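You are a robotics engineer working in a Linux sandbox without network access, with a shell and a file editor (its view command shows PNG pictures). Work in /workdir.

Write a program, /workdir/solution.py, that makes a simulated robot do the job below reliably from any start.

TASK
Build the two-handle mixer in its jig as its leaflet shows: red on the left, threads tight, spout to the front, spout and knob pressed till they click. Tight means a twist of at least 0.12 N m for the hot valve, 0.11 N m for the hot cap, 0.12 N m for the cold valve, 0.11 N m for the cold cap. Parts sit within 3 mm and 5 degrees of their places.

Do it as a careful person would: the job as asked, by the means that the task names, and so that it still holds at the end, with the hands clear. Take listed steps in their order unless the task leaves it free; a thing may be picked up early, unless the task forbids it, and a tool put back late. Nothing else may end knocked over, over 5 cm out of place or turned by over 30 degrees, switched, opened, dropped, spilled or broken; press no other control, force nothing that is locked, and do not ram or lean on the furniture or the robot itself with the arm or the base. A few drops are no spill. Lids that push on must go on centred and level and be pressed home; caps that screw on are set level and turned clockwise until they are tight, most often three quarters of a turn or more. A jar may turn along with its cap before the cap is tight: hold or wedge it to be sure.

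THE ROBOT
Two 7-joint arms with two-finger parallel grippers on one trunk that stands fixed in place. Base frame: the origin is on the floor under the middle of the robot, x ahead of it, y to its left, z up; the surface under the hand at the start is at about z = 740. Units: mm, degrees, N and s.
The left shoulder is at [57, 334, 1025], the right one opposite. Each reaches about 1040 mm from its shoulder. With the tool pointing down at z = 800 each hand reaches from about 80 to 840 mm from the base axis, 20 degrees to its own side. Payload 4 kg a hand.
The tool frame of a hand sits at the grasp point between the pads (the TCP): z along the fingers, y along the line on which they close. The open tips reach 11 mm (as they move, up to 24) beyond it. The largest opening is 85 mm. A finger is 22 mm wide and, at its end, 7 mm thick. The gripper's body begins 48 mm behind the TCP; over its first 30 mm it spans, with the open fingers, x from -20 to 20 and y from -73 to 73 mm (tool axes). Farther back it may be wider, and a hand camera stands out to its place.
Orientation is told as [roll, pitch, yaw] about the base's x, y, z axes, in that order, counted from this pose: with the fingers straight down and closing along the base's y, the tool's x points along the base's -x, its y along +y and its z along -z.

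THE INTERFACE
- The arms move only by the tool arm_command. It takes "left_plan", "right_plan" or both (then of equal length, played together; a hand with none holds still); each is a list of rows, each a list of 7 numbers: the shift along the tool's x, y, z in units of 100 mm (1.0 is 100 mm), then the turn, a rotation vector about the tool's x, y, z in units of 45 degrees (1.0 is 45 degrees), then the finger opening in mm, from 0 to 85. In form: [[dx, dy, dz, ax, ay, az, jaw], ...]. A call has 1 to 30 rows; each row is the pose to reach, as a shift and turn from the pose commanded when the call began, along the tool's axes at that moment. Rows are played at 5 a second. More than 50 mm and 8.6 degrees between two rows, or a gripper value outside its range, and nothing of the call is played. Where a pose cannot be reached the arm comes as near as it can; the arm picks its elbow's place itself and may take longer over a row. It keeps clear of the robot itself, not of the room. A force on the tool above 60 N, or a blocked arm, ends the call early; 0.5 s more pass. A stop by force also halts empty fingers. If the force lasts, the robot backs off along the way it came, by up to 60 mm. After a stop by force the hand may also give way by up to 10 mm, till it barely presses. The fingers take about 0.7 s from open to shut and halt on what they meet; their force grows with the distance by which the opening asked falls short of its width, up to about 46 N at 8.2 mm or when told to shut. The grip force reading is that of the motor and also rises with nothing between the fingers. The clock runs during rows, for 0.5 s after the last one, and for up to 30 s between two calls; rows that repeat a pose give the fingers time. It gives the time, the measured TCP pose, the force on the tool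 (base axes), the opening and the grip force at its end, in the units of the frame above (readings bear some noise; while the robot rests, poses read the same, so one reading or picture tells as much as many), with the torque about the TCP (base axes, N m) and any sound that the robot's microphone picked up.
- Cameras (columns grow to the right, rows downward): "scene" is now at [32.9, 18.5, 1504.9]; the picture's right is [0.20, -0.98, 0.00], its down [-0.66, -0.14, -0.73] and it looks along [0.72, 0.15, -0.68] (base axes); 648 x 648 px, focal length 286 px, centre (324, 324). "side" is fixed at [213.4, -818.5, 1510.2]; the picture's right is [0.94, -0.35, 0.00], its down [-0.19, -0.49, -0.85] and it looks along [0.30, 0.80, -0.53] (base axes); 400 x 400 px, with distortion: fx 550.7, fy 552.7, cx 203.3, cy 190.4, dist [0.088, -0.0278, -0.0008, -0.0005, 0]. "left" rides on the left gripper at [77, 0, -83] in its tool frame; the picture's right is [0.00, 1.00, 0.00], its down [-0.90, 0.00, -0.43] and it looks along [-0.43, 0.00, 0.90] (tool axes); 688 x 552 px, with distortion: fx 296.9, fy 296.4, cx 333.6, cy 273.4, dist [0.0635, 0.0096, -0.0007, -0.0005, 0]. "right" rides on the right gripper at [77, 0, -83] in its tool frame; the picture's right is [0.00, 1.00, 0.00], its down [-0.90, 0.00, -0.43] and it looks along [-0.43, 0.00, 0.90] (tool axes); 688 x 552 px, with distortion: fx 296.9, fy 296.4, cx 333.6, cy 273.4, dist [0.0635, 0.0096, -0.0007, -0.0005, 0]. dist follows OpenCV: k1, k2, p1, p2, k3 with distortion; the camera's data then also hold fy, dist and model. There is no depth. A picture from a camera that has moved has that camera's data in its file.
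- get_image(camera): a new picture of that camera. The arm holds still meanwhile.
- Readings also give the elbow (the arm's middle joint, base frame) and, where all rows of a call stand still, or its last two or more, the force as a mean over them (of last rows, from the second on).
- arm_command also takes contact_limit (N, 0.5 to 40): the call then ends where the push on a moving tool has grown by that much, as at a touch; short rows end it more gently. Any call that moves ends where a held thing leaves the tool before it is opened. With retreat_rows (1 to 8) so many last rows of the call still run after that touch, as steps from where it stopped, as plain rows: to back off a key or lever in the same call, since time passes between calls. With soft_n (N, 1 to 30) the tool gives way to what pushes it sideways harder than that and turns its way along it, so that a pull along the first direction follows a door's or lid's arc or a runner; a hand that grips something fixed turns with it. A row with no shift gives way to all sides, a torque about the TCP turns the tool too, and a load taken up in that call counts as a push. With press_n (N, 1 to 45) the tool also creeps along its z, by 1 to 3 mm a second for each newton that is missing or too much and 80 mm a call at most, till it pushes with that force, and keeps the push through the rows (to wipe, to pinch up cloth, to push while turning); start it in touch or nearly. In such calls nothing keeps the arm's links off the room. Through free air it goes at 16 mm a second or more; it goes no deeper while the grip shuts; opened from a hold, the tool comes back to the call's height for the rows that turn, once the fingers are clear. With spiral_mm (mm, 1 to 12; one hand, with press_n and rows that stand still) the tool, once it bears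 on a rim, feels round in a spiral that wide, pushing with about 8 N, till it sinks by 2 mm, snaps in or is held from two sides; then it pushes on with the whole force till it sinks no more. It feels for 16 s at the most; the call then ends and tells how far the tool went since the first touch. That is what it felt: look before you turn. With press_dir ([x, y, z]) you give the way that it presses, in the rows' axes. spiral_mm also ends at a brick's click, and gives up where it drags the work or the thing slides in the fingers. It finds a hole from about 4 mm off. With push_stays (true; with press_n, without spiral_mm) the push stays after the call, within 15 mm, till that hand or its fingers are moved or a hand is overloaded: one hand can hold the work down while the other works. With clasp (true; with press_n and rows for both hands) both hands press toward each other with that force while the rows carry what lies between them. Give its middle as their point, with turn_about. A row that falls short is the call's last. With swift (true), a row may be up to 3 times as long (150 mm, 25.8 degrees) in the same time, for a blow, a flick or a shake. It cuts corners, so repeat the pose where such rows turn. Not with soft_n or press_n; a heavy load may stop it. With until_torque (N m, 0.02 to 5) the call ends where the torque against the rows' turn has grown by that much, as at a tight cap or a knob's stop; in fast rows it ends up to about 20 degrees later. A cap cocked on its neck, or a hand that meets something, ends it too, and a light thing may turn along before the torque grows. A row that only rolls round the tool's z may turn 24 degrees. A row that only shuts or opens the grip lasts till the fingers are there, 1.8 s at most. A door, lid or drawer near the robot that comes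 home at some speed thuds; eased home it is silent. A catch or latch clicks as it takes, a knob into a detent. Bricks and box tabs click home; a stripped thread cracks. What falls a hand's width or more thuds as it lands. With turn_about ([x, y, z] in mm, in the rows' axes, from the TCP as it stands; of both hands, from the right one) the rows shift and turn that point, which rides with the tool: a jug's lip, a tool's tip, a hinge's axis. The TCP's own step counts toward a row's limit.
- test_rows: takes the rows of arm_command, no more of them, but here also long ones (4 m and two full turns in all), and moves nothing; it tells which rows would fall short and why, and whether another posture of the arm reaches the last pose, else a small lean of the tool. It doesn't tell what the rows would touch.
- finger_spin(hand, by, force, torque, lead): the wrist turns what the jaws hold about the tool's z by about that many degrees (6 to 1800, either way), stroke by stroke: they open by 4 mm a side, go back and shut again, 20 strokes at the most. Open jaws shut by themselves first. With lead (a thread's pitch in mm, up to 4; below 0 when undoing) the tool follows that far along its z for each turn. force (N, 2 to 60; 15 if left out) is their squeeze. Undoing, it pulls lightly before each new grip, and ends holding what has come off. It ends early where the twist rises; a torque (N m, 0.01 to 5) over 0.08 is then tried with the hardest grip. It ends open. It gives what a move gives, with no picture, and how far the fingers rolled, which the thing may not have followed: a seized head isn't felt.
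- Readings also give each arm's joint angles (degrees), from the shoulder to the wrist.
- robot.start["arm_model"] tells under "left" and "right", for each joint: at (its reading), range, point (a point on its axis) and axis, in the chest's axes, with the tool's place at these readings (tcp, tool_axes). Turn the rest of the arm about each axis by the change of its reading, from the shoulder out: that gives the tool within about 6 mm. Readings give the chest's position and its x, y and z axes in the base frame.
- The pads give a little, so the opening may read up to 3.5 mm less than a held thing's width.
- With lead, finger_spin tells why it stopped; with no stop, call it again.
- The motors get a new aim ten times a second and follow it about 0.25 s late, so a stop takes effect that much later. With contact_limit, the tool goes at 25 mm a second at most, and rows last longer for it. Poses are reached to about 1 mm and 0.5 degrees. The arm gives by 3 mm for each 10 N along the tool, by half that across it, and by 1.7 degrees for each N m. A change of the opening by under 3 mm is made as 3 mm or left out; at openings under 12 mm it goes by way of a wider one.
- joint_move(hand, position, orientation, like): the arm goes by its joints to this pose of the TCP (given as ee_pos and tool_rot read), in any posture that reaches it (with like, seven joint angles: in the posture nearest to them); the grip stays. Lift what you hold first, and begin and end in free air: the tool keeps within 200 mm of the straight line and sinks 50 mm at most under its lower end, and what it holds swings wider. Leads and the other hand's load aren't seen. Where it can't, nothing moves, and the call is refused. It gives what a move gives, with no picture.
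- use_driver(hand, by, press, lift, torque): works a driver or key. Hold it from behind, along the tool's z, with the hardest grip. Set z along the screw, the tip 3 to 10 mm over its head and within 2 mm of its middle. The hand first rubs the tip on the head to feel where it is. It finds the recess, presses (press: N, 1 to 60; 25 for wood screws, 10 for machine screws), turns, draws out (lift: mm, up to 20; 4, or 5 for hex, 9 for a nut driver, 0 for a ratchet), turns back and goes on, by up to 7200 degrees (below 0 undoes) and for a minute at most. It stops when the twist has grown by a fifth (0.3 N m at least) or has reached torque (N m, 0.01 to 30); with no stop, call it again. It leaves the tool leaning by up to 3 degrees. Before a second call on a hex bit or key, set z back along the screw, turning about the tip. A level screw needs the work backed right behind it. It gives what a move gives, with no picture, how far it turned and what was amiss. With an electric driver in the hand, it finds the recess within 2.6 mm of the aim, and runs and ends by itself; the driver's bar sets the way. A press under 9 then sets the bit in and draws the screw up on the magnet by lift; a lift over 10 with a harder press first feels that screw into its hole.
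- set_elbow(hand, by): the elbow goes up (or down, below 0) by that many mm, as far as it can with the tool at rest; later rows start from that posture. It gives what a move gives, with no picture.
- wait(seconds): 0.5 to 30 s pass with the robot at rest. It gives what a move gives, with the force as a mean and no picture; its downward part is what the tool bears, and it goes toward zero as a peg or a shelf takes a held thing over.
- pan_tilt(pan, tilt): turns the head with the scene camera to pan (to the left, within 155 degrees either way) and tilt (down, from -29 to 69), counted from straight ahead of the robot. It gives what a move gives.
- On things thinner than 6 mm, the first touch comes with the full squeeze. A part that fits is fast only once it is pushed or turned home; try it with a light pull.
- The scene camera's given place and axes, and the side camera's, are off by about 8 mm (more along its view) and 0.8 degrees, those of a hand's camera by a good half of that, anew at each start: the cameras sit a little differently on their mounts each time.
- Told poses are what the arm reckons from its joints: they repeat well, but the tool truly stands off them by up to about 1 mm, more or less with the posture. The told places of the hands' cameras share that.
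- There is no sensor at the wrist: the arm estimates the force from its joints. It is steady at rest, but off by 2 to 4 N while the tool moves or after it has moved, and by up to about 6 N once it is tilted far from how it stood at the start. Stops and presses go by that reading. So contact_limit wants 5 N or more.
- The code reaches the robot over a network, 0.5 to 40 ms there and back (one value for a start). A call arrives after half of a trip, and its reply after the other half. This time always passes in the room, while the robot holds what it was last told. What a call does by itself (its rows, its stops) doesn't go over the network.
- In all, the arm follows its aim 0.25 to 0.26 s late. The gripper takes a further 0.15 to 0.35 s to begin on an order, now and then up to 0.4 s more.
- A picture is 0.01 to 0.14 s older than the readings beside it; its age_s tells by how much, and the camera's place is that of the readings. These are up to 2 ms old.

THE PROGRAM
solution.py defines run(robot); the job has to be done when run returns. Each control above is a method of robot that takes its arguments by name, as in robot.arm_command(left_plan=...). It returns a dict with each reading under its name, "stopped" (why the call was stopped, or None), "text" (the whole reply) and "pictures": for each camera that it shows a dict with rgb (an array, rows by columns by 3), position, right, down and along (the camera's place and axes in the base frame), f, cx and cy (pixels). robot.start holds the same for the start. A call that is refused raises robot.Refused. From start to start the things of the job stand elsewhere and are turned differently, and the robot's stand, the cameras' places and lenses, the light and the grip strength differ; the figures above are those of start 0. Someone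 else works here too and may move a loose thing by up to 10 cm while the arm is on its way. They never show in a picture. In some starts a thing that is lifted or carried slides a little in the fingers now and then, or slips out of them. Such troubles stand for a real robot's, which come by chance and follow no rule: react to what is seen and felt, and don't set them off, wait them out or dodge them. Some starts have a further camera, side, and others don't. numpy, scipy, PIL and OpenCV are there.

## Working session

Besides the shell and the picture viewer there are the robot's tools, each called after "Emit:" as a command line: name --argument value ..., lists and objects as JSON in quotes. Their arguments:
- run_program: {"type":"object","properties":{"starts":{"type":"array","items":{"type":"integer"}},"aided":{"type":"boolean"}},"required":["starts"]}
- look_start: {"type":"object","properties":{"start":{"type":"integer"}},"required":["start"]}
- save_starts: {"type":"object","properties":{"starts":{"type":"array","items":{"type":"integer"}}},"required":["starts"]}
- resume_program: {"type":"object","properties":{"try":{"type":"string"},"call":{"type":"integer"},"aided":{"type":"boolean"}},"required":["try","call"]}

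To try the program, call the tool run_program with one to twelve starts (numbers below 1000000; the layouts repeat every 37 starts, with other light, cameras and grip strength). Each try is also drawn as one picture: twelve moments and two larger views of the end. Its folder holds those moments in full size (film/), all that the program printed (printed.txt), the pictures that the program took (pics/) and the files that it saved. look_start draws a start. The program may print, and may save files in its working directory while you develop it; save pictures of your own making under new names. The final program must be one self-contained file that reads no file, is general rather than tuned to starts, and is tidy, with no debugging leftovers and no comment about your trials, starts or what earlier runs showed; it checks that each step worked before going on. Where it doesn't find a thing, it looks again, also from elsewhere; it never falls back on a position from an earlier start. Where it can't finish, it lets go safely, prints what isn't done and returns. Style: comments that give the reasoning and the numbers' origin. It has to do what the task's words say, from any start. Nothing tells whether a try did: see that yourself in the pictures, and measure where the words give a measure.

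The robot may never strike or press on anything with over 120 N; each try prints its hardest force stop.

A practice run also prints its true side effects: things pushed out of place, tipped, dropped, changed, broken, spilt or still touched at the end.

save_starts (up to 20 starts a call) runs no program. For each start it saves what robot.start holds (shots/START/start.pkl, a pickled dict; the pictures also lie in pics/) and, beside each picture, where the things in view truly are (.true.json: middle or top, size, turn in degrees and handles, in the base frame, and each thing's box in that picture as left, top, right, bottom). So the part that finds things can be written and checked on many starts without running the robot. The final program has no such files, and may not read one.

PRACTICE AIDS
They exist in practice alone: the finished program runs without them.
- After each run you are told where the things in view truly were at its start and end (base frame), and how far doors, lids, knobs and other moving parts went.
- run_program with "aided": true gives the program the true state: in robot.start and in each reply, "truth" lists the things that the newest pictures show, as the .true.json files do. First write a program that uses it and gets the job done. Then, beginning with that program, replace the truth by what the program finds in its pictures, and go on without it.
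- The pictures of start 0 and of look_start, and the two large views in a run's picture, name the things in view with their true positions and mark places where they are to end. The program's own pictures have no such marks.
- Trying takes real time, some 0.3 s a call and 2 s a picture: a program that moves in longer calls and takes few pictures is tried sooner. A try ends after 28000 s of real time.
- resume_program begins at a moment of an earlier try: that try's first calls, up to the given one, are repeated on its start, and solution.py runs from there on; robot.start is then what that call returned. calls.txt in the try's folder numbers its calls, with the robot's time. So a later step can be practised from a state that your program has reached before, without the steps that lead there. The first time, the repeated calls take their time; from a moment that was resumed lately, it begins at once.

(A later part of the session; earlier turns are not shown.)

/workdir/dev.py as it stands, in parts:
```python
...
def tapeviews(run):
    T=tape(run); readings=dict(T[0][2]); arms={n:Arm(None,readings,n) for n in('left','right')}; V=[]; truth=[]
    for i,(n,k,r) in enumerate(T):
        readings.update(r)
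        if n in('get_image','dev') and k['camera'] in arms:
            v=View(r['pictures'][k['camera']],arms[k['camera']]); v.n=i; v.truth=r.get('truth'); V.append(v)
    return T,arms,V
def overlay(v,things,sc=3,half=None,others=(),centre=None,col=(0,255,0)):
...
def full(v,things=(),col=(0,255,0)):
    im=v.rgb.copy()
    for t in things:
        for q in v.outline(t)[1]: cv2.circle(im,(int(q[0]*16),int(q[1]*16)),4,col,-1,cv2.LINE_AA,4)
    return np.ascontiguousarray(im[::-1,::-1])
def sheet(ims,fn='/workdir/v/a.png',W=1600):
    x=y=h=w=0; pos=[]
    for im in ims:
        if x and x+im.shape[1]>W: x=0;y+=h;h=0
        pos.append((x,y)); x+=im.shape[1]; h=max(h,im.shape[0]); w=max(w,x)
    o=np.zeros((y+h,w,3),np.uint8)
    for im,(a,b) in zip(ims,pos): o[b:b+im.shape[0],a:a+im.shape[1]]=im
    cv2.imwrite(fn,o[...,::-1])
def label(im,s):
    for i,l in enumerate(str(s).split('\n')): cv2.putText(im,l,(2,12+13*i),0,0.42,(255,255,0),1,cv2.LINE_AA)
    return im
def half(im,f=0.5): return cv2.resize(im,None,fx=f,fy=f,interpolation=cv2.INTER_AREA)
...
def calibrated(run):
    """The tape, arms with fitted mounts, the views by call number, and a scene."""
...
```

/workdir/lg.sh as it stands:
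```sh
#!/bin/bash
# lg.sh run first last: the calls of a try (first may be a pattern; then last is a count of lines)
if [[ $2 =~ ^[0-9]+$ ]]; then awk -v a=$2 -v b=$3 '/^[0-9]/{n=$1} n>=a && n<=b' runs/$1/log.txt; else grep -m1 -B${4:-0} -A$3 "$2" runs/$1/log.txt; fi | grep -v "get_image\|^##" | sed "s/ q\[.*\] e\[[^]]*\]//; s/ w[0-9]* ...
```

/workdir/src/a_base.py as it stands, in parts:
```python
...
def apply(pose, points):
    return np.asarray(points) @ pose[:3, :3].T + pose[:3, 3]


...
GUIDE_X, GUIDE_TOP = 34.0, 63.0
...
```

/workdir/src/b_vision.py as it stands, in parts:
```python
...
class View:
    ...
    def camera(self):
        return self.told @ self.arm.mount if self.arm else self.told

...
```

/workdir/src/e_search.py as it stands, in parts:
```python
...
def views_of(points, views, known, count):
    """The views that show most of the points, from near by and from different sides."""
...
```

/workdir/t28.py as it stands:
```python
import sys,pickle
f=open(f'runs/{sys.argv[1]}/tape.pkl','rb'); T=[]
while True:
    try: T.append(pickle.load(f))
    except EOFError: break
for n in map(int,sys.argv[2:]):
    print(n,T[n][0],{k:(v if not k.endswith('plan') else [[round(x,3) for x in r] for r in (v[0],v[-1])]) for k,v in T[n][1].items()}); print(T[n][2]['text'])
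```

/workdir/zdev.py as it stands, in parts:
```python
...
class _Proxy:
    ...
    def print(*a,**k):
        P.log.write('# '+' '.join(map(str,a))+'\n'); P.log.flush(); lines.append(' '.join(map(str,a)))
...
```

```bash
cd /workdir && cat dev.py t29.py; ls runs/030_start3; cat runs/030_start3/printed.txt | tail -5
```

```text
import pickle,glob,json,sys,time
for f in sorted(glob.glob('/workdir/src/[a-h]_*.py')): exec(compile(open(f).read(),f,'exec'))
np.set_printoptions(precision=2,suppress=True,linewidth=170,legacy='1.25')
def tape(run):
    f=open(f'/workdir/runs/{run}/tape.pkl','rb'); T=pickle.load(f)
    if isinstance(T,tuple):
        T=[T]
        while f.peek(1): T.append(pickle.load(f))
    for n,k,r in T:
        for p in r['pictures'].values(): p['rgb']=cv2.imdecode(p['rgb'],1)
    return T
def tapeviews(run):
    T=tape(run); readings=dict(T[0][2]); arms={n:Arm(None,readings,n) for n in('left','right')}; V=[]; truth=[]
    for i,(n,k,r) in enumerate(T):
        readings.update(r)
        if n in('get_image','dev') and k['camera'] in arms:
            v=View(r['pictures'][k['camera']],arms[k['camera']]); v.n=i; v.truth=r.get('truth'); V.append(v)
    return T,arms,V
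def overlay(v,things,sc=3,half=None,others=(),centre=None,col=(0,255,0)):
    c=v.project(things[0].centre if centre is None else centre)
    if half is None: half=int(things[0].shape.radius*297/np.linalg.norm(things[0].centre-v.camera[:3,3])*1.15)+6
    if sc>20: sc=sc/(2*half)
    M=np.array([[-sc,0,sc*(c[0]+half)],[0,-sc,sc*(c[1]+half)]]); n=int(round(2*half*sc))
    im=cv2.warpAffine(v.rgb,M,(n,n),flags=cv2.INTER_CUBIC)
    for t in things:
        P,uv,nr,L=v.outline(t,[o for o in others if o.tag is not t.tag])
        for q in uv@M[:,:2].T+M[:,2]: cv2.circle(im,(int(q[0]*16),int(q[1]*16)),10,col,-1,cv2.LINE_AA,4)
    return im
def full(v,things=(),col=(0,255,0)):
    im=v.rgb.copy()
    for t in things:
        for q in v.outline(t)[1]: cv2.circle(im,(int(q[0]*16),int(q[1]*16)),4,col,-1,cv2.LINE_AA,4)
    return np.ascontiguousarray(im[::-1,::-1])
def sheet(ims,fn='/workdir/v/a.png',W=1600):
    x=y=h=w=0; pos=[]
    for im in ims:
        if x and x+im.shape[1]>W: x=0;y+=h;h=0
        pos.append((x,y)); x+=im.shape[1]; h=max(h,im.shape[0]); w=max(w,x)
    o=np.zeros((y+h,w,3),np.uint8)
    for im,(a,b) in zip(ims,pos): o[b:b+im.shape[0],a:a+im.shape[1]]=im
    cv2.imwrite(fn,o[...,::-1])
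def label(im,s):
    for i,l in enumerate(str(s).split('\n')): cv2.putText(im,l,(2,12+13*i),0,0.42,(255,255,0),1,cv2.LINE_AA)
    return im
def half(im,f=0.5): return cv2.resize(im,None,fx=f,fy=f,interpolation=cv2.INTER_AREA)
NAMES={'bell shroud':'shroud','cross handle':'handle','spout ring':'ring','waste rod':'rod','rod knob':'knob','swan spout':'spout','hot valve':'hot valve','cold valve':'cold valve','hot cap':'hot cap','cold cap':'cold cap'}
def alltruth(T):
    out=[]
    for n,k,r in T:
        for t in r.get('truth') or []:
            if t['name'] in NAMES and not any(o['name']==t['name'] and np.linalg.norm(np.subtract(o['centre'],t['centre']))<20 for o in out): out.append(t)
    return out
def near(V,c,n=4,dmax=450):
    vs=[v for v in V if v.shows(np.array([c],float),20).all() and np.linalg.norm(v.camera[:3,3]-c)<dmax]
    return sorted(vs,key=lambda v:np.linalg.norm(v.camera[:3,3]-c))[:n]
def fit_truth(t,V,others):
    kind=NAMES[t['name']]; sh=SHAPES[kind]; c=np.array(t['centre']); vs=near(V,c)
    if kind=='spout': P=[shifted(*c)@shifted(0,-46,-84)@turned(Z,90)@turned(Y,3)]
    elif t['tilt']<4: P=[shifted(*c)@turned(Z,t['yaw']+d)@shifted(*-sh.centre) for d in (0,30)]
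    else: P=[shifted(*c)@turned(Z,a)@turned(Y,t['tilt'])@turned(Z,b)@shifted(*-sh.centre) for a in range(0,360,12) for b in ((0,30) if 'valve' in kind else (0,))]
    P=sorted(P,key=lambda p:-agreement(Thing(kind,p),vs[:2]))[:4] if len(P)>4 else P
    F=[refine(Thing(kind,p),vs,others) for p in P]
    return max(F,key=lambda f:agreement(f,vs,others)),vs
def calibrated(run):
    """The tape, arms with fitted mounts, the views by call number, and a scene."""
    import os
    T,arms,V=tapeviews(run); fn=f'/workdir/v/cal_{run}.pkl'
    sv=next(r['pictures']['scene'] for n,k,r in T if n=='get_image' and k['camera']=='scene')
    if os.path.exists(fn):
        work,m=pickle.load(open(fn,'rb')); scene=Scene(work)
        for n,a in arms.items(): a.mount,a.board_colour=m[n]; a.mount_doubt=2.0
    else:
        scene=Scene(find_board(View(sv)))
        for n,a in arms.items(): calibrate(a,scene,[v for v in V if v.arm is a and v.n<50][:11 if n=='left' else 9])
        pickle.dump((scene.work,{n:(a.mount,a.board_colour) for n,a in arms.items()}),open(fn,'wb'))
    scene.keep_out=[]
    return T,arms,{v.n:v for v in V},scene
import sys,pickle
f=open(f'runs/{sys.argv[1]}/tape.pkl','rb'); n=0
a,b=int(sys.argv[2]),int(sys.argv[3])
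while n<=b:
    try: name,kw,r=pickle.load(f)
    except EOFError: break
    if n>=a and r.get('pictures') and 'truth' in r:
        print(n,kw.get('camera'),[(t['name'][:9],t.get('centre',t.get('top')),t.get('yaw'),t.get('tilt')) for t in r['truth'] if any(k in t['name'] for k in sys.argv[4:])])
    n+=1
calls.txt
film
film.png
log.txt
pics
printed.txt
solution.py
tape.pkl
Not done: spout. | cpu 718s 491MB
```

```bash
cd /workdir && for r in 020_start1 021_start20 021_start6 021_start9 022_start13 022_start14 022_start20 030_start21 030_start3; do echo "== $r"; grep -B2 'left the tool' runs/$r/log.txt | grep -v '^#\|^--' | sed 's/ w[0-9]* / /; s/ q\[.*\] e\[[^]]*\]//; s/ F\[[^]]*\] T[-0-9.]*//; s/stopped in //; s/: the.*//' | cut -c1-110; done
```

```text
== 020_start1
57 t176.6 L arm_c3 {'contact_limit': 8.0} [534.6,-130.4,777.4] [-0.2,-50.3,24.5] g33.5 
58 t178.1 L arm_c1  [534.5,-130.4,777.4] [-0.2,-50.3,24.5] g25.1 
59 t179.5 L arm_c3  [535.3,-129.9,811.7] [-0.4,-50.2,24.6] g0.0 ['row 3 (left hand)
== 021_start20
246 t541.2 R arm_c1  [711.5,-197.7,777.7] [-0.8,2.7,-74.9] g32.1 
247 t542.3 R arm_c3  [711.2,-197.5,812.3] [-0.9,2.8,-74.9] g32.1 
248 t544.8 R arm_c14  [706.7,-140.9,917.4] [-0.1,3.3,-98.3] g0.0 ['heard: thud','row 8 (right hand)
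287 t631.7 L arm_c1  [539.9,254.2,768.6] [0.4,10.1,-103.5] g23.5 
288 t632.9 L arm_c3  [540.0,254.9,803.2] [0.3,10.1,-103.6] g23.5 
289 t636.0 L arm_c23  [611.5,163.7,901.9] [-0.5,4.8,-162.0] g0.0 ['heard: thud','row 13 (left hand)
== 021_start6
520 t1030.2 L arm_c1  [661.9,240.4,777.7] [1.0,9.6,171.8] g42.0 
521 t1031.3 L arm_c3  [661.7,239.9,812.5] [1.0,9.6,171.8] g42.0 
522 t1034.0 L arm_c15  [629.5,94.2,917.1] [0.3,9.5,148.0] g4.3 ['heard: thud','row 10 (left hand)
== 021_start9
154 t400.6 L arm_c1  [589.7,263.9,786.9] [0.2,-0.1,-99.8] g40.8 ['hardest press of base,trunk or arm so far: 7
155 t401.7 L arm_c3  [590.1,264.2,822.9] [0.2,-0.1,-99.9] g39.3 ['hardest press of base,trunk or arm so far: 7
156 t402.4 L arm_c23  [589.9,264.0,829.6] [0.3,-0.1,-99.9] g0.0 ['hardest press of base,trunk or arm so far: 7
174 t443.6 L arm_c1  [590.5,266.0,786.6] [0.3,-0.1,-93.3] g41.7 ['hardest press of base,trunk or arm so far: 7
175 t444.7 L arm_c3  [590.8,266.3,822.7] [0.4,-0.1,-93.3] g41.7 ['hardest press of base,trunk or arm so far: 7
176 t446.1 L arm_c24  [590.5,266.1,908.4] [0.6,0.0,-93.4] g9.6 ['hardest press of base,trunk or arm so far: 70
201 t510.9 L arm_c1  [589.8,266.0,785.7] [0.1,0.0,-99.7] g41.1 ['hardest press of base,trunk or arm so far: 70
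202 t511.9 L arm_c3  [589.9,265.9,821.0] [0.1,0.1,-99.7] g41.1 ['hardest press of base,trunk or arm so far: 70
203 t514.6 L arm_c23  [611.0,190.6,926.8] [-0.3,-0.1,-149.0] g30.3 ['heard: thud','hardest press of base,trunk
== 022_start13
252 t540.9 L arm_c1  [668.8,406.7,769.9] [-0.1,-28.0,-91.3] g24.1 
253 t542.1 L arm_c3  [668.5,406.3,804.7] [-0.1,-28.0,-91.2] g24.1 
254 t545.7 L arm_c17  [692.1,169.6,905.7] [8.2,4.2,-151.6] g0.0 ['heard: thud','row 14 (left hand)
567 t1018.9 L arm_c1  [776.8,364.1,778.0] [0.0,9.9,-142.4] g42.0 
568 t1020.0 L arm_c3  [776.6,364.0,812.5] [-0.1,9.9,-142.4] g42.0 
569 t1021.6 L arm_c19  [776.8,363.2,905.6] [0.0,10.0,-142.4] g0.0 ['row 4 (left hand)
== 022_start14
70 t198.1 R arm_c1  [634.4,-32.6,779.0] [0.0,-20.1,-33.9] g25.2 
71 t199.2 R arm_c3  [634.5,-33.7,814.1] [0.0,-20.1,-33.9] g25.2 
72 t200.6 R arm_c19  [636.7,-28.6,889.7] [3.3,-21.7,-40.5] g0.0 ['row 5 (right hand)
== 022_start20
120 t301.5 R arm_c1  [634.9,-140.2,792.8] [-0.1,4.9,-60.2] g21.9 
121 t302.6 R arm_c3  [635.4,-140.2,828.3] [-0.1,4.9,-60.2] g15.7 
122 t303.2 R arm_c14  [635.4,-140.2,830.5] [-0.1,4.8,-60.2] g0.0 ['row 1 (right hand)
586 t1088.2 L arm_c3 {'contact_limit': 8.0} [777.7,325.3,776.9] [-0.2,10.0,-135.4] g50.0 
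587 t1089.8 L arm_c1  [777.6,325.2,777.1] [-0.2,10.1,-135.5] g42.1 
588 t1091.0 L arm_c3  [777.2,325.4,812.6] [-0.1,10.1,-135.4] g30.8 ['row 3 (left hand)
625 t1179.1 L arm_c1  [832.2,145.8,855.2] [4.2,40.7,178.7] g18.1 
626 t1180.4 L arm_c3  [831.6,145.9,889.2] [4.2,40.5,178.7] g18.1 
627 t1182.9 L arm_c17  [786.6,96.7,1010.8] [3.2,37.5,-167.7] g0.0 ['heard: thud','row 9 (left hand)
== 030_start21
116 t282.8 R arm_c3 {'contact_limit': 8.0} [587.2,-91.3,792.9] [-0.3,5.0,-60.3] g33.7 
117 t283.9 R arm_c1  [587.2,-91.0,792.7] [-0.3,5.0,-60.3] g22.1 
118 t285.0 R arm_c3  [587.3,-91.5,827.4] [-0.2,5.0,-60.4] g8.2 ['row 3 (right hand)
== 030_start3
610 t1544.7 L arm_c3 {'contact_limit': 8.0} [641.4,161.0,782.2] [0.7,20.4,135.8] g82.5 
611 t1546.7 L arm_c1  [626.8,152.5,786.1] [1.9,20.1,135.5] g37.5 
612 t1548.0 L arm_c3  [641.7,160.6,817.1] [0.6,20.4,135.7] g0.0 ['row 3 (left hand)
```

```bash
cd /workdir && grep -n "^#" runs/030_start4/log.txt | sed -n '/DROP shroud/,$p' | cut -c1-150 | head -30; awk '/DROP shroud/{f=1} f&&/get_i/{printf "%s ", $1}' runs/030_start4/log.txt; echo; grep calibrated runs/030_start4/log.txt
```

```text
230:# DROP shroud 11 14 [-35.9  98.3 185.6]
231:# hot shroud: the part slipped out of the fingers
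245:# plan hot shroud True right 6.0 [869.3 -71.8 763. ] 86 lean 46 40
248:#   before 0.25 [-0.  -0.  -0.1]
252:# hot shroud: the shroud isn't between the fingers
265:# hot shroud: the hot shroud isn't where it was
278:# hot shroud: the hot shroud isn't where it was
287:# hot shroud: the hot shroud isn't where it was
301:# hot shroud: the hands can't get at the hot shroud
307:# hot shroud: the hot shroud isn't where it was
316:# hot shroud: the hot shroud isn't where it was
319:# Traceback (most recent call last):
327:# Stopped: gave up on the hot shroud.
331:# Not done: hot shroud, cold shroud, hot handle, cold handle, hot cap, cold cap, rod, knob, ring, spout.
197 199 201 204 206 208 215 217 219 221 223 228 230 232 235 239 241 243 247 249 251 254 256 261 265 267 269 
# calibrated left 0.75 [650.1  -0.8 750. ]
# calibrated right 0.75 [650.2  -0.2 750. ]
```

```bash
cd /workdir && cat > t44.py <<'E'
from dev import *
run=sys.argv[1]; T,arms,V=tapeviews(run); V={v.n:v for v in V}
ns=[int(a) for a in sys.argv[2:]]
sheet([label(half(full(V[n]),0.75),n) for n in ns],W=1560)
E
python t44.py 030_start4 197 199 201 204 206 208
```

```text
(no output)
```

View /workdir/v/a.png

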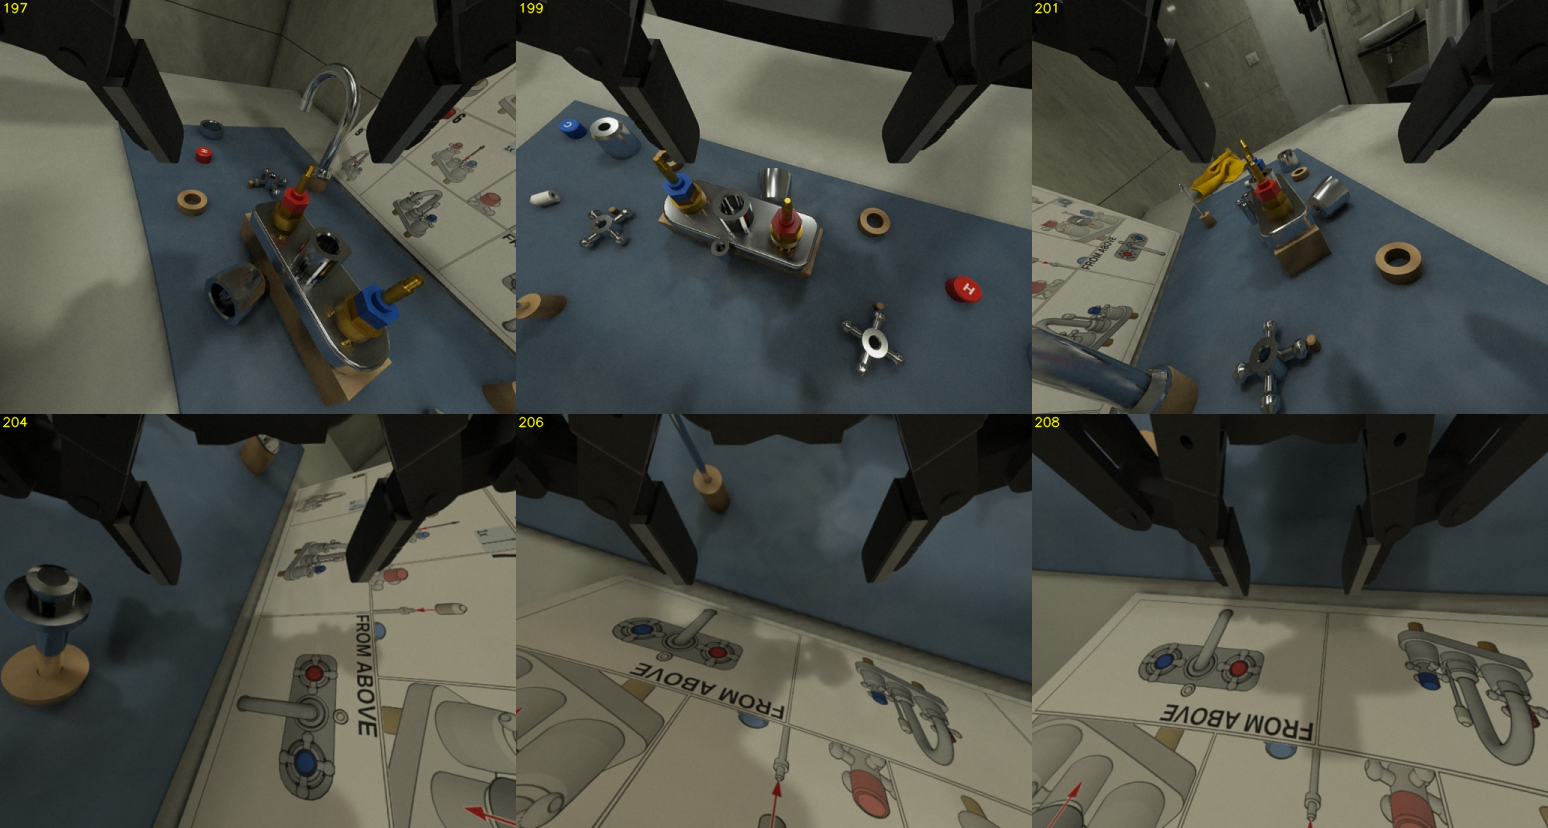

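```bash
cd /workdir && ./lg.sh 030_start6 "DROP knob" 42 | sed 's/F\[[^]]*\] T[-0-9.]* //' | cut -c1-130; awk '/DROP knob/{f=1} f&&/get_i/{printf "%s ", $1}' runs/030_start6/log.txt; echo; awk '/DROP ring/{f=1} f&&/get_i/{printf "%s ", $1}' runs/030_start5/log.txt | cut -c1-60; echo;  awk '/DROP rod/{f=1} f&&/get_i/{printf "%s ", $1}' runs/030_start17/log.txt | cut -c1-60; for s in 3 10 32; do awk '/DROP spout/{f=1} f&&/get_i/{printf "%s ", $1}' runs/030_start$s/log.txt | cut -c1-100; echo; done
```

```text
# DROP knob 6 12 [ 30.8 -172.1 148.5]
# knob: the part slipped out of the fingers
515 R c1 [631.0,-138.5,910.0] [-0.1,-0.2,-95.4] g13.9 
516 R c5 [631.1,-137.7,950.3] [0.0,-0.2,-95.3] g13.9 
517 R c30 [588.2,-248.5,896.0] [-0.9,-38.9,70.7] g85.2 
518 R c1 [587.4,-252.1,895.9] [4.2,-39.8,62.7] g85.2 
520 R c11 [630.2,-139.1,940.0] [-0.1,0.2,109.0] g85.2 
522 R c26 [562.3,-96.8,922.4] [16.9,-19.1,-73.5] g85.2 
524 R c30 [629.8,-172.0,815.8] [0.0,-0.2,106.0] g85.2 
526 R c30 [615.5,-175.3,843.6] [14.8,0.0,-74.2] g85.2 
527 R c1 [615.1,-175.8,814.2] [14.9,0.0,-74.3] g85.2 
# plan knob True right 3.2 [ 629.9 -171.5 758.5] 0 lean 5 5
529 R c6 [628.0,-176.4,817.8] [0.1,5.3,-103.6] g24.7 
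# before 0.81 [ 0.1 -0. -0.1]
531 R c1 [629.1,-174.9,799.8] [0.1,5.2,-103.5] g24.7 
532 R c3 feel [629.7,-173.0,777.7] [0.1,5.2,-103.5] g24.7 
533 R c1 [629.7,-173.3,777.8] [0.1,5.2,-103.5] g14.9 
534 R c3 [629.7,-173.2,812.9] [0.1,5.2,-103.5] g14.9 
535 R c8 [633.4,-54.1,922.5] [0.0,4.6,-99.9] g14.9 
# in hand [44.4 44.4] 0 [-0. 0. -0.4] [-0. 0.1 -0. ]
537 R c1 [634.6,-50.6,920.2] [-0.1,4.8,-99.9] g14.9 
538 R c2 feel [634.5,-49.9,911.8] [0.0,4.8,-99.9] g14.9 ['row 2 : touch
539 R c1 feel [634.9,-49.4,911.8] [0.3,5.1,-99.9] g14.9 ['row 1 : touch
# lower 4.9
540 R c6 {'press_n': 12,'spiral_mm': 7} [635.8,-43.8,911.5] [0.2,5.0,-100.0] g14.9 ['the right tool went since the first touch: [1
541 R c2 [636.5,-41.6,909.9] [0.0,5.1,-99.9] g14.9 
542 R c1 feel [636.5,-41.9,905.1] [0.0,5.0,-99.9] g14.9 
# spiral -1.8 [ 2.2 8.6 -1.8]
543 R c1 [636.5,-41.9,905.2] [0.0,5.0,-99.9] g38.9 ['heard: thud']
544 R c3 [636.5,-45.1,945.4] [0.0,5.1,-99.9] g38.9 
# measure knob 0.8 0.09 off [3.7 0.1] yaw -0.1 [599.7 -51.5]
546 R c19 [634.1,-51.6,946.0] [-0.1,0.3,116.1] g85.2 
548 R c17 [634.0,-51.4,945.1] [0.1,-0.2,-108.6] g85.2 
519 521 523 525 528 530 536 545 547 549 553 555 557 559 561 566 568 570 572 574 579 581 583 585 587 592 594 596 598 600 604 606 608 612 614 616 618 620 
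617 619 621 626 628 630 633 635 639 641 645 647 649 653 655 

437 439 441 444 446 450 452 457 459 463 465 469 471 475 477 
566 568 570 572 574 576 578 581 583 585 587 590 592 594 596 599 601 604 606 608 616 618 620 622 624 

487 489 491 493 495 497 499 501 503 505 507 511 513 516 518 521 523 526 528 531 533 536 538 541 543 

587 589 591 593 595 597 599 601 603 605 607 609 611 614 616 619 621 624 626 629 631 634 636 638 640 
```

```bash
cd /workdir && python t29.py 030_start6 490 560 rod | cut -c1-150 | sed -n '1,2p;6,40p' | awk 'NR%2==1'; grep "measure rod" runs/030_start6/log.txt; cat > t45.py <<'E'
from dev import *
run=sys.argv[1]; T,arms,V=tapeviews(run); V={v.n:v for v in V}
c=np.array(eval(sys.argv[2]),float); r=float(sys.argv[3])
ims=[]
for n in map(int,sys.argv[4:]):
    v=V[n]; h=int(r*297/np.linalg.norm(c-v.camera[:3,3]))
    ims.append(label(overlay(v,[],sc=300,half=h,centre=c),n))
sheet(ims,W=1500)
E
python t45.py 030_start6 "(638,-35,790)" 70 553 555 557 559 561 566 568 570 572 574
```

```text
491 right [('waste rod', [633.0, -49.0, 871.0], -71.0, 1), ('rod knob', [630.0, -310.0, 760.0], -90.0, 0)]
505 right [('waste rod', [634.0, -50.0, 837.0], -71.0, 1), ('rod knob', [630.0, -310.0, 760.0], -90.0, 0)]
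521 right [('waste rod', [634.0, -50.0, 836.0], -71.0, 0), ('rod knob', [631.0, -170.0, 760.0], -105.0, 0)]
525 right [('waste rod', [634.0, -50.0, 836.0], -71.0, 0), ('rod knob', [631.0, -170.0, 760.0], -105.0, 0)]
530 right [('waste rod', [634.0, -50.0, 836.0], -71.0, 0), ('rod knob', [631.0, -170.0, 760.0], -105.0, 0)]
545 right [('waste rod', [634.0, -51.0, 836.0], -65.0, 0), ('rod knob', [641.0, -25.0, 760.0], 70.0, 180)]
549 right [('waste rod', [634.0, -51.0, 836.0], -65.0, 0), ('rod knob', [641.0, -25.0, 760.0], 70.0, 180)]
555 right [('waste rod', [634.0, -51.0, 836.0], -65.0, 0), ('rod knob', [641.0, -25.0, 760.0], 70.0, 180)]
559 right [('waste rod', [634.0, -51.0, 836.0], -65.0, 0), ('rod knob', [641.0, -25.0, 760.0], 70.0, 180)]
# measure rod 1.0 0.42 off [-0.1  1.2] yaw -0.5 [599.2 -52.1]
```

View /workdir/v/a.png

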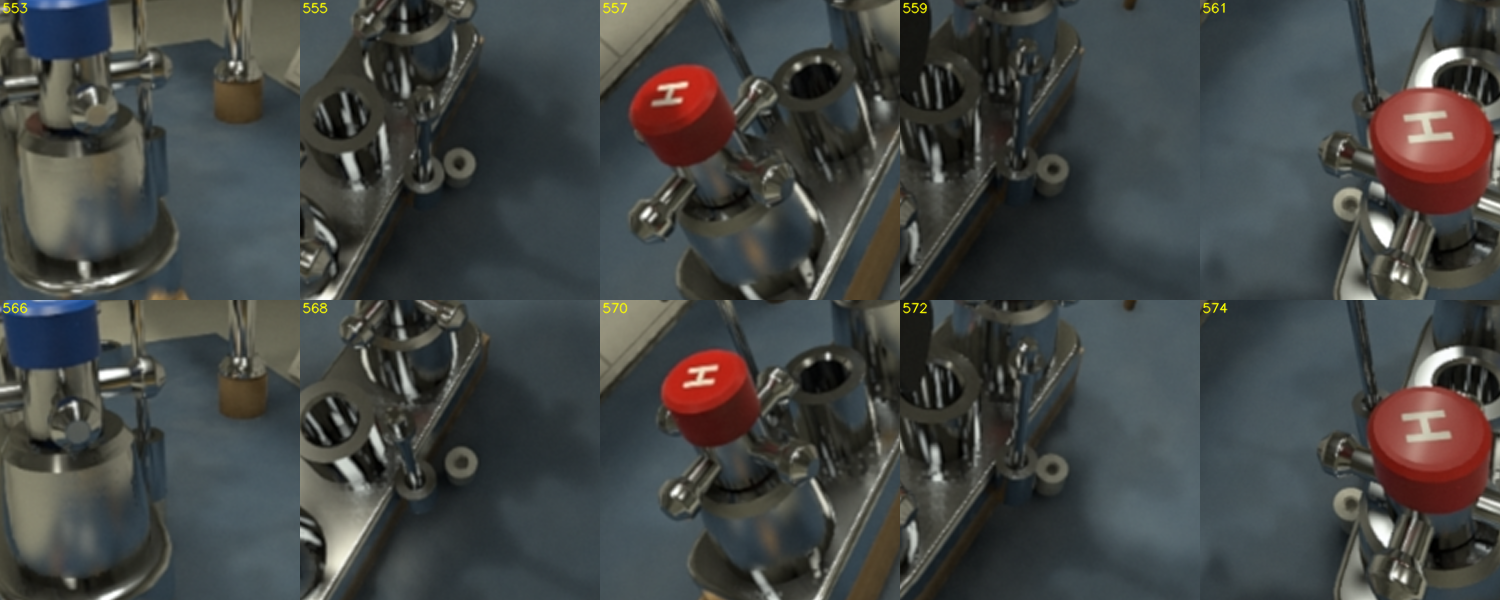

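```bash
cd /workdir && for r in runs/02[12]* runs/030*; do echo -n "$(basename $r): "; awk '/plan knob True/{f=1} /plan ring/{f=0} f&&/^#/&&/measure knob|lower|spiral|in hand|measure rod|plan knob/' $r/log.txt | sed 's/  */ /g; s/# plan knob True.*lean/L/; s/# in hand \[[^]]*\]/H/; s/# //; s/measure knob/M/; s/yaw.*//; s/\[[^]]*\] \[[^]]*\]$//' | head -7 | tr '\n' '|' | cut -c1-170; grep "measure rod" $r/log.txt | head -1 | sed 's/.*off/ rod/; s/yaw.*//' | tr -d '\n'; echo; done; python t28.py 030_start6 538 540 | cut -c1-400 | grep -v "^left\|chest\|joint\|elbow\|head pan"
```

```text
021_start11: L 9 80|H 0 |lower -1.5|M 1.1 0.94 off [ 0.2 -3.9] |M 0.7 0.81 off [-0. 0.1] |
 rod [-0.3 -1.4] 
021_start14: L 50 40|H 1 |lower -4.4|M -0.5 0.83 off [-1.1 -3.5] |M 1.6 0.85 off [ 3.6 -2.1] |M 1.5 0.8 off [-0.2 -0.7] |M 1.7 0.82 off [3.3 1.5] |
 rod [-0.7 -1.3] 
021_start20: L 20 20|H 0 |lower -0.6|M 1.6 0.58 off [ 0.1 -0.6] |M 1.2 0.83 off [4. 0.7] |M 2.1 0.84 off [-0.6 -0.2] |M 1.9 0.79 off [ 2.6 -2.3] |
 rod [ 0.3 -0.4] 
021_start25: 
021_start3: L 20 20|H 0 |lower 6.3|spiral 6.2 [1.4 0.5 6.2]|H 0 |lower 6.0|spiral 6.1 [1.1 0.3 6.1]|
 rod [0.1 1.6] 
021_start32: L 52 40|H 1 |lower 2.8|M 0.0 0.08 off [-2.6 -2.6] |M 2.0 0.14 off [-0.1 0.5] |
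 rod [0.9 0.5] 
021_start5: L 40 50|H 1 |lower 8.5|spiral 8.5 [1.6 2.6 8.5]|H 0 |lower 2.6|M 1.3 0.87 off [ 3.7 -0.6] |
 rod [ 1.4 -0.3] 
021_start6: L 1 0|H 0 |lower -0.9|M 0.1 0.8 off [ 0. -0.2] |M -0.6 0.63 off [ 0.4 -0.2] |
 rod [0.4 0. ] 
021_start9: L 50 40|H 1 |lower -3.5|M 1.1 0.85 off [0. 0.2] |M 1.9 0.79 off [3.7 0.2] |M 2.1 0.81 off [-0.1 -0.2] |M 2.1 0.86 off [-0.5 0.9] |
 rod [ 0.3 -0.4] 
022_start13: L 30 30|H 0 |lower 1.1|M 0.1 0.67 off [ 0.2 -0.3] |M 1.5 0.82 off [ 2.8 -3.2] |M 0.8 0.7 off [-2.6 2.3] |M 0.6 0.83 off [ 0.3 -0.1] |
 rod [ 0.5 -1.8] 
022_start14: L 50 40|H 1 |lower -0.3|M 0.1 0.85 off [-0. -0.4] |M 0.6 0.82 off [-0.3 -1. ] |
 rod [0.3 0.1] 
022_start20: L 20 20|H 0 |lower -0.5|M 1.7 0.61 off [ 0.1 -0.4] |M 2.0 0.68 off [ 1.2 -3.2] |M 1.3 0.76 off [-0.1 -0.5] |M 0.7 0.81 off [-0.3 0.4] |
 rod [ 0.2 -0.4] 
022_start25: L 50 40|H 1 |lower -0.7|M 0.5 0.9 off [0.1 0. ] |M 2.0 0.72 off [-3. 2.3] |M 0.7 0.77 off [0.3 0.5] |
 rod [0.1 0.3] 
022_start3: L 20 20|H 0 |lower 7.1|spiral 0.2 [3.9 2.7 0.2]|M 1.9 0.67 off [2.8 2.8] |M 1.6 0.77 off [ 3.8 -0.4] |M 1.1 0.85 off [0.2 0.1] |
 rod [-1.4  0.1] 
022_start32: L 49 40|H 0 |lower -1.1|M 0.6 0.89 off [-0.2 -0.1] |M 0.1 0.76 off [-0.4 -0.5] |
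 rod [0.1 0.1] 
022_start5: L 30 60|H 0 |lower -0.7|M 1.2 0.93 off [ 0. -0.1] |M 2.5 0.79 off [ 2.9 -3.2] |M 1.7 0.71 off [-4.2 0. ] |M 2.0 0.84 off [-3. -2.4] |
 rod [1.  0.9] 
022_start6: 
022_start9: L 50 40|H 1 |lower 1.0|M 1.5 0.92 off [-0. 0.] |M 1.7 0.82 off [0. 0.3] |M 1.5 0.86 off [ 3.8 -0.1] |M 1.4 0.81 off [-3.6 1.7] |
 rod [-1. -1.] 
030_start10: L 10 80|H 0 |lower -0.9|M 1.0 0.93 off [ 0.2 -0.2] |M 0.1 0.78 off [0.1 0.3] |

030_start15: L 20 20|H 0 |lower 6.9|spiral 4.8 [1.5 9. 4.8]|H 0 |lower -0.1|M 2.8 0.67 off [ 0.2 -0.3] |
 rod [ 0.1 -1.5] 
030_start17: 
030_start21: L 9 80|H 0 |lower 0.8|M 3.5 0.78 off [ 0.1 -3.8] |M 0.2 0.74 off [-0.2 -0.2] |
 rod [ 1.3 -1. ] 
030_start3: L 15 15|L 43 50|H 0 |lower -0.4|M 1.7 0.81 off [-0. 0.] |M 0.6 0.83 off [0.3 0.1] |
 rod [0.1 0.1] 
030_start32: L 50 40|H 1 |lower 0.6|M 0.8 0.86 off [ 2.2 -3.5] |M -0.2 0.89 off [-0.2 -0. ] |

030_start4: 
030_start5: L 30 60|H 0 |lower 1.0|M 1.2 0.94 off [2.3 2.9] |M 0.4 0.8 off [ 0.5 -0.2] |
 rod [1.2 1.1] 
030_start6: L 0 0|L 5 5|H 0 |lower 4.9|spiral -1.8 [ 2.2 8.6 -1.8]|M 0.8 0.09 off [3.7 0.1] |M 0.4 0.13 off [-2.2 2.7] |
 rod [-0.1  1.2] 
538 arm_command {'right_plan': [[-0.006, -0.0, 0.077, -0.0, 0.0, -0.0, 0.0], [-0.013, -0.001, 0.153, -0.001, 0.001, -0.0, 0.0]], 'contact_limit': 8.0}
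time_s: 1153.3
right_ee_pos: [634.5, -49.9, 911.8]
right_tool_rot: [0.0, 4.8, -99.9]
right_ft_force: [-0.2, 0.1, 1.7]
right_torque: [-0.12, -0.1, 0.02]
right_finger_gap: 14.9
right_grip_force: 41.9
stops so far: 1
stopped in row 2 (right hand): the force on the tool changed by as much as was asked; the commanded pose now lies on the row's line, as far along as the tool got
540 arm_command {'right_plan': [[-0.0, -0.0, 0.0, 0.0, 0.0, 0.0, 0.0], [-0.0, -0.0, 0.0, 0.0, 0.0, 0.0, 0.0]], 'press_n': 12, 'press_dir': [-0.08889429686643543, -0.0052152349930905464, 0.9960274119262927], 'spiral_mm': 7}
time_s: 1171.6
right_ee_pos: [635.8, -43.8, 911.5]
right_tool_rot: [0.2, 5.0, -100.0]
right_ft_force: [-1.8, -3.4, 8.1]
right_mean force: [0.15, -0.23, 7.02]
right_torque: [-0.25, -0.11, 0.02]
right_finger_gap: 14.9
right_grip_force: 41.8
the right tool went since the first touch: [1.0, 6.3, -0.2]
stops so far: 1
```

```bash
cd /workdir && cat > t46.py <<'E'
from dev import *
import re,os
runs=sys.argv[1:]; ims=[]; out=[]
for run in runs:
    L=open(f'runs/{run}/log.txt').read().split('\n'); f=False; ns=[]; last=None
    for l in L:
        if 'plan knob True' in l: f=True
        if 'plan ring' in l: f=False
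        if 'get_i' in l: last=int(l.split()[0])
        if f and 'in hand' in l: ns.append(last)
    T,arms,V,scene=calibrated(run)
    for n in ns[:2]:
        v=V[n]; v.__dict__.pop('image',None)
        out.append((run,n,v,scene.work))
        c=apply(scene.work,(GUIDE_X,0,125))
        ims.append(label(overlay(v,[],sc=250,half=int(35*297/np.linalg.norm(c-v.camera[:3,3])),centre=c),f"{run[:3]}_{run[9:]} {n}\n"+str([(t['centre'],t['tilt']) for t in v.truth or [] if t['name']=='waste rod'])))
for _,_,v,_ in out: v.arm.readings=None
pickle.dump(out,open('v/knobviews.pkl','wb'))
sheet(ims,W=1500)
E
time python t46.py 030_start6 030_start15 022_start3 030_start21 030_start5 030_start32 030_start10 030_start3 022_start13 022_start9 022_start5
```

```text
real	1m18.869s
user	1m16.522s
sys	0m2.538s
```

View /workdir/v/a.png

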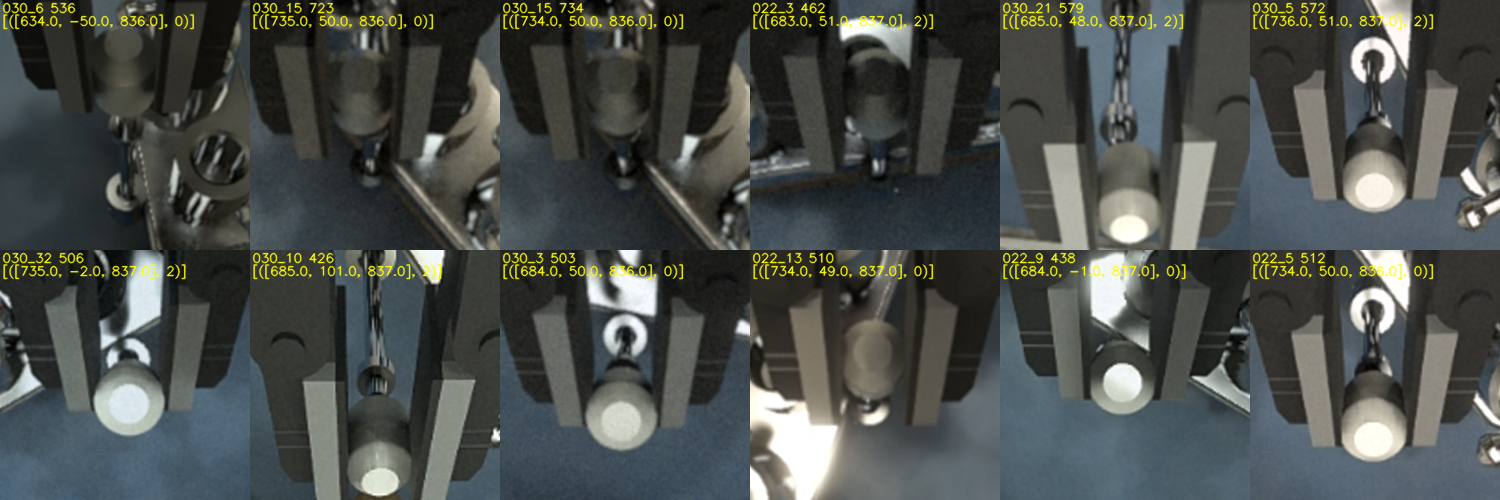

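```bash
cd /workdir && cat > t47.py <<'E'
from dev import *
ims=[]
for spec in sys.argv[1:]:
    run,name,a,r,k=spec.split(':'); T,arms,V=tapeviews(run)
    V=[v for v in V if v.n>=int(a)]
    t=next(t for v in V for t in v.truth or [] if t['name']==name); print(run,{k:t[k] for k in('centre','yaw','tilt')},'hub',[l for l in open(f'runs/{run}/log.txt') if 'calibrated' in l][0][-24:-1]); c=np.array(t['centre'],float)
    V=[v for v in V if any(u['name']==name and np.linalg.norm(c-u['centre'])<6 for u in v.truth or [])]
    for v in views_of(c[None]+np.eye(3)*10,V,[],int(k)):
        ims.append(label(overlay(v,[],sc=380,half=int(float(r)*297/np.linalg.norm(c-v.camera[:3,3])),centre=c),f'{run} {v.n}'))
    del T,V
sheet(ims,W=1520)
E
python t47.py "030_start3:swan spout:566:130:2" "030_start10:swan spout:487:130:2" "030_start32:swan spout:587:130:2" "022_start20:swan spout:628:130:2" "030_start17:waste rod:437:130:2" "030_start5:spout ring:617:80:2"
```

```text
030_start3 {'centre': [634.0, 119.0, 788.0], 'yaw': 97.0, 'tilt': 95} hub 0.8 [650.5  50.7 750. ]
030_start10 {'centre': [883.0, 165.0, 793.0], 'yaw': -4.0, 'tilt': 106} hub .69 [649.3 100.3 750. ]
030_start32 {'centre': [929.0, 84.0, 793.0], 'yaw': 10.0, 'tilt': 99} hub .68 [700.9  -0.4 750. ]
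022_start20 {'centre': [955.0, 190.0, 754.0], 'yaw': -71.0, 'tilt': 94} hub .71 [700.3   0.7 750. ]
030_start17 {'centre': [768.0, -24.0, 754.0], 'yaw': -132.0, 'tilt': 88} hub .67 [700.4  51.2 750. ]
030_start5 {'centre': [700.0, 98.0, 869.0], 'yaw': 144.0, 'tilt': 3} hub .65 [700.1  50.6 750. ]
```

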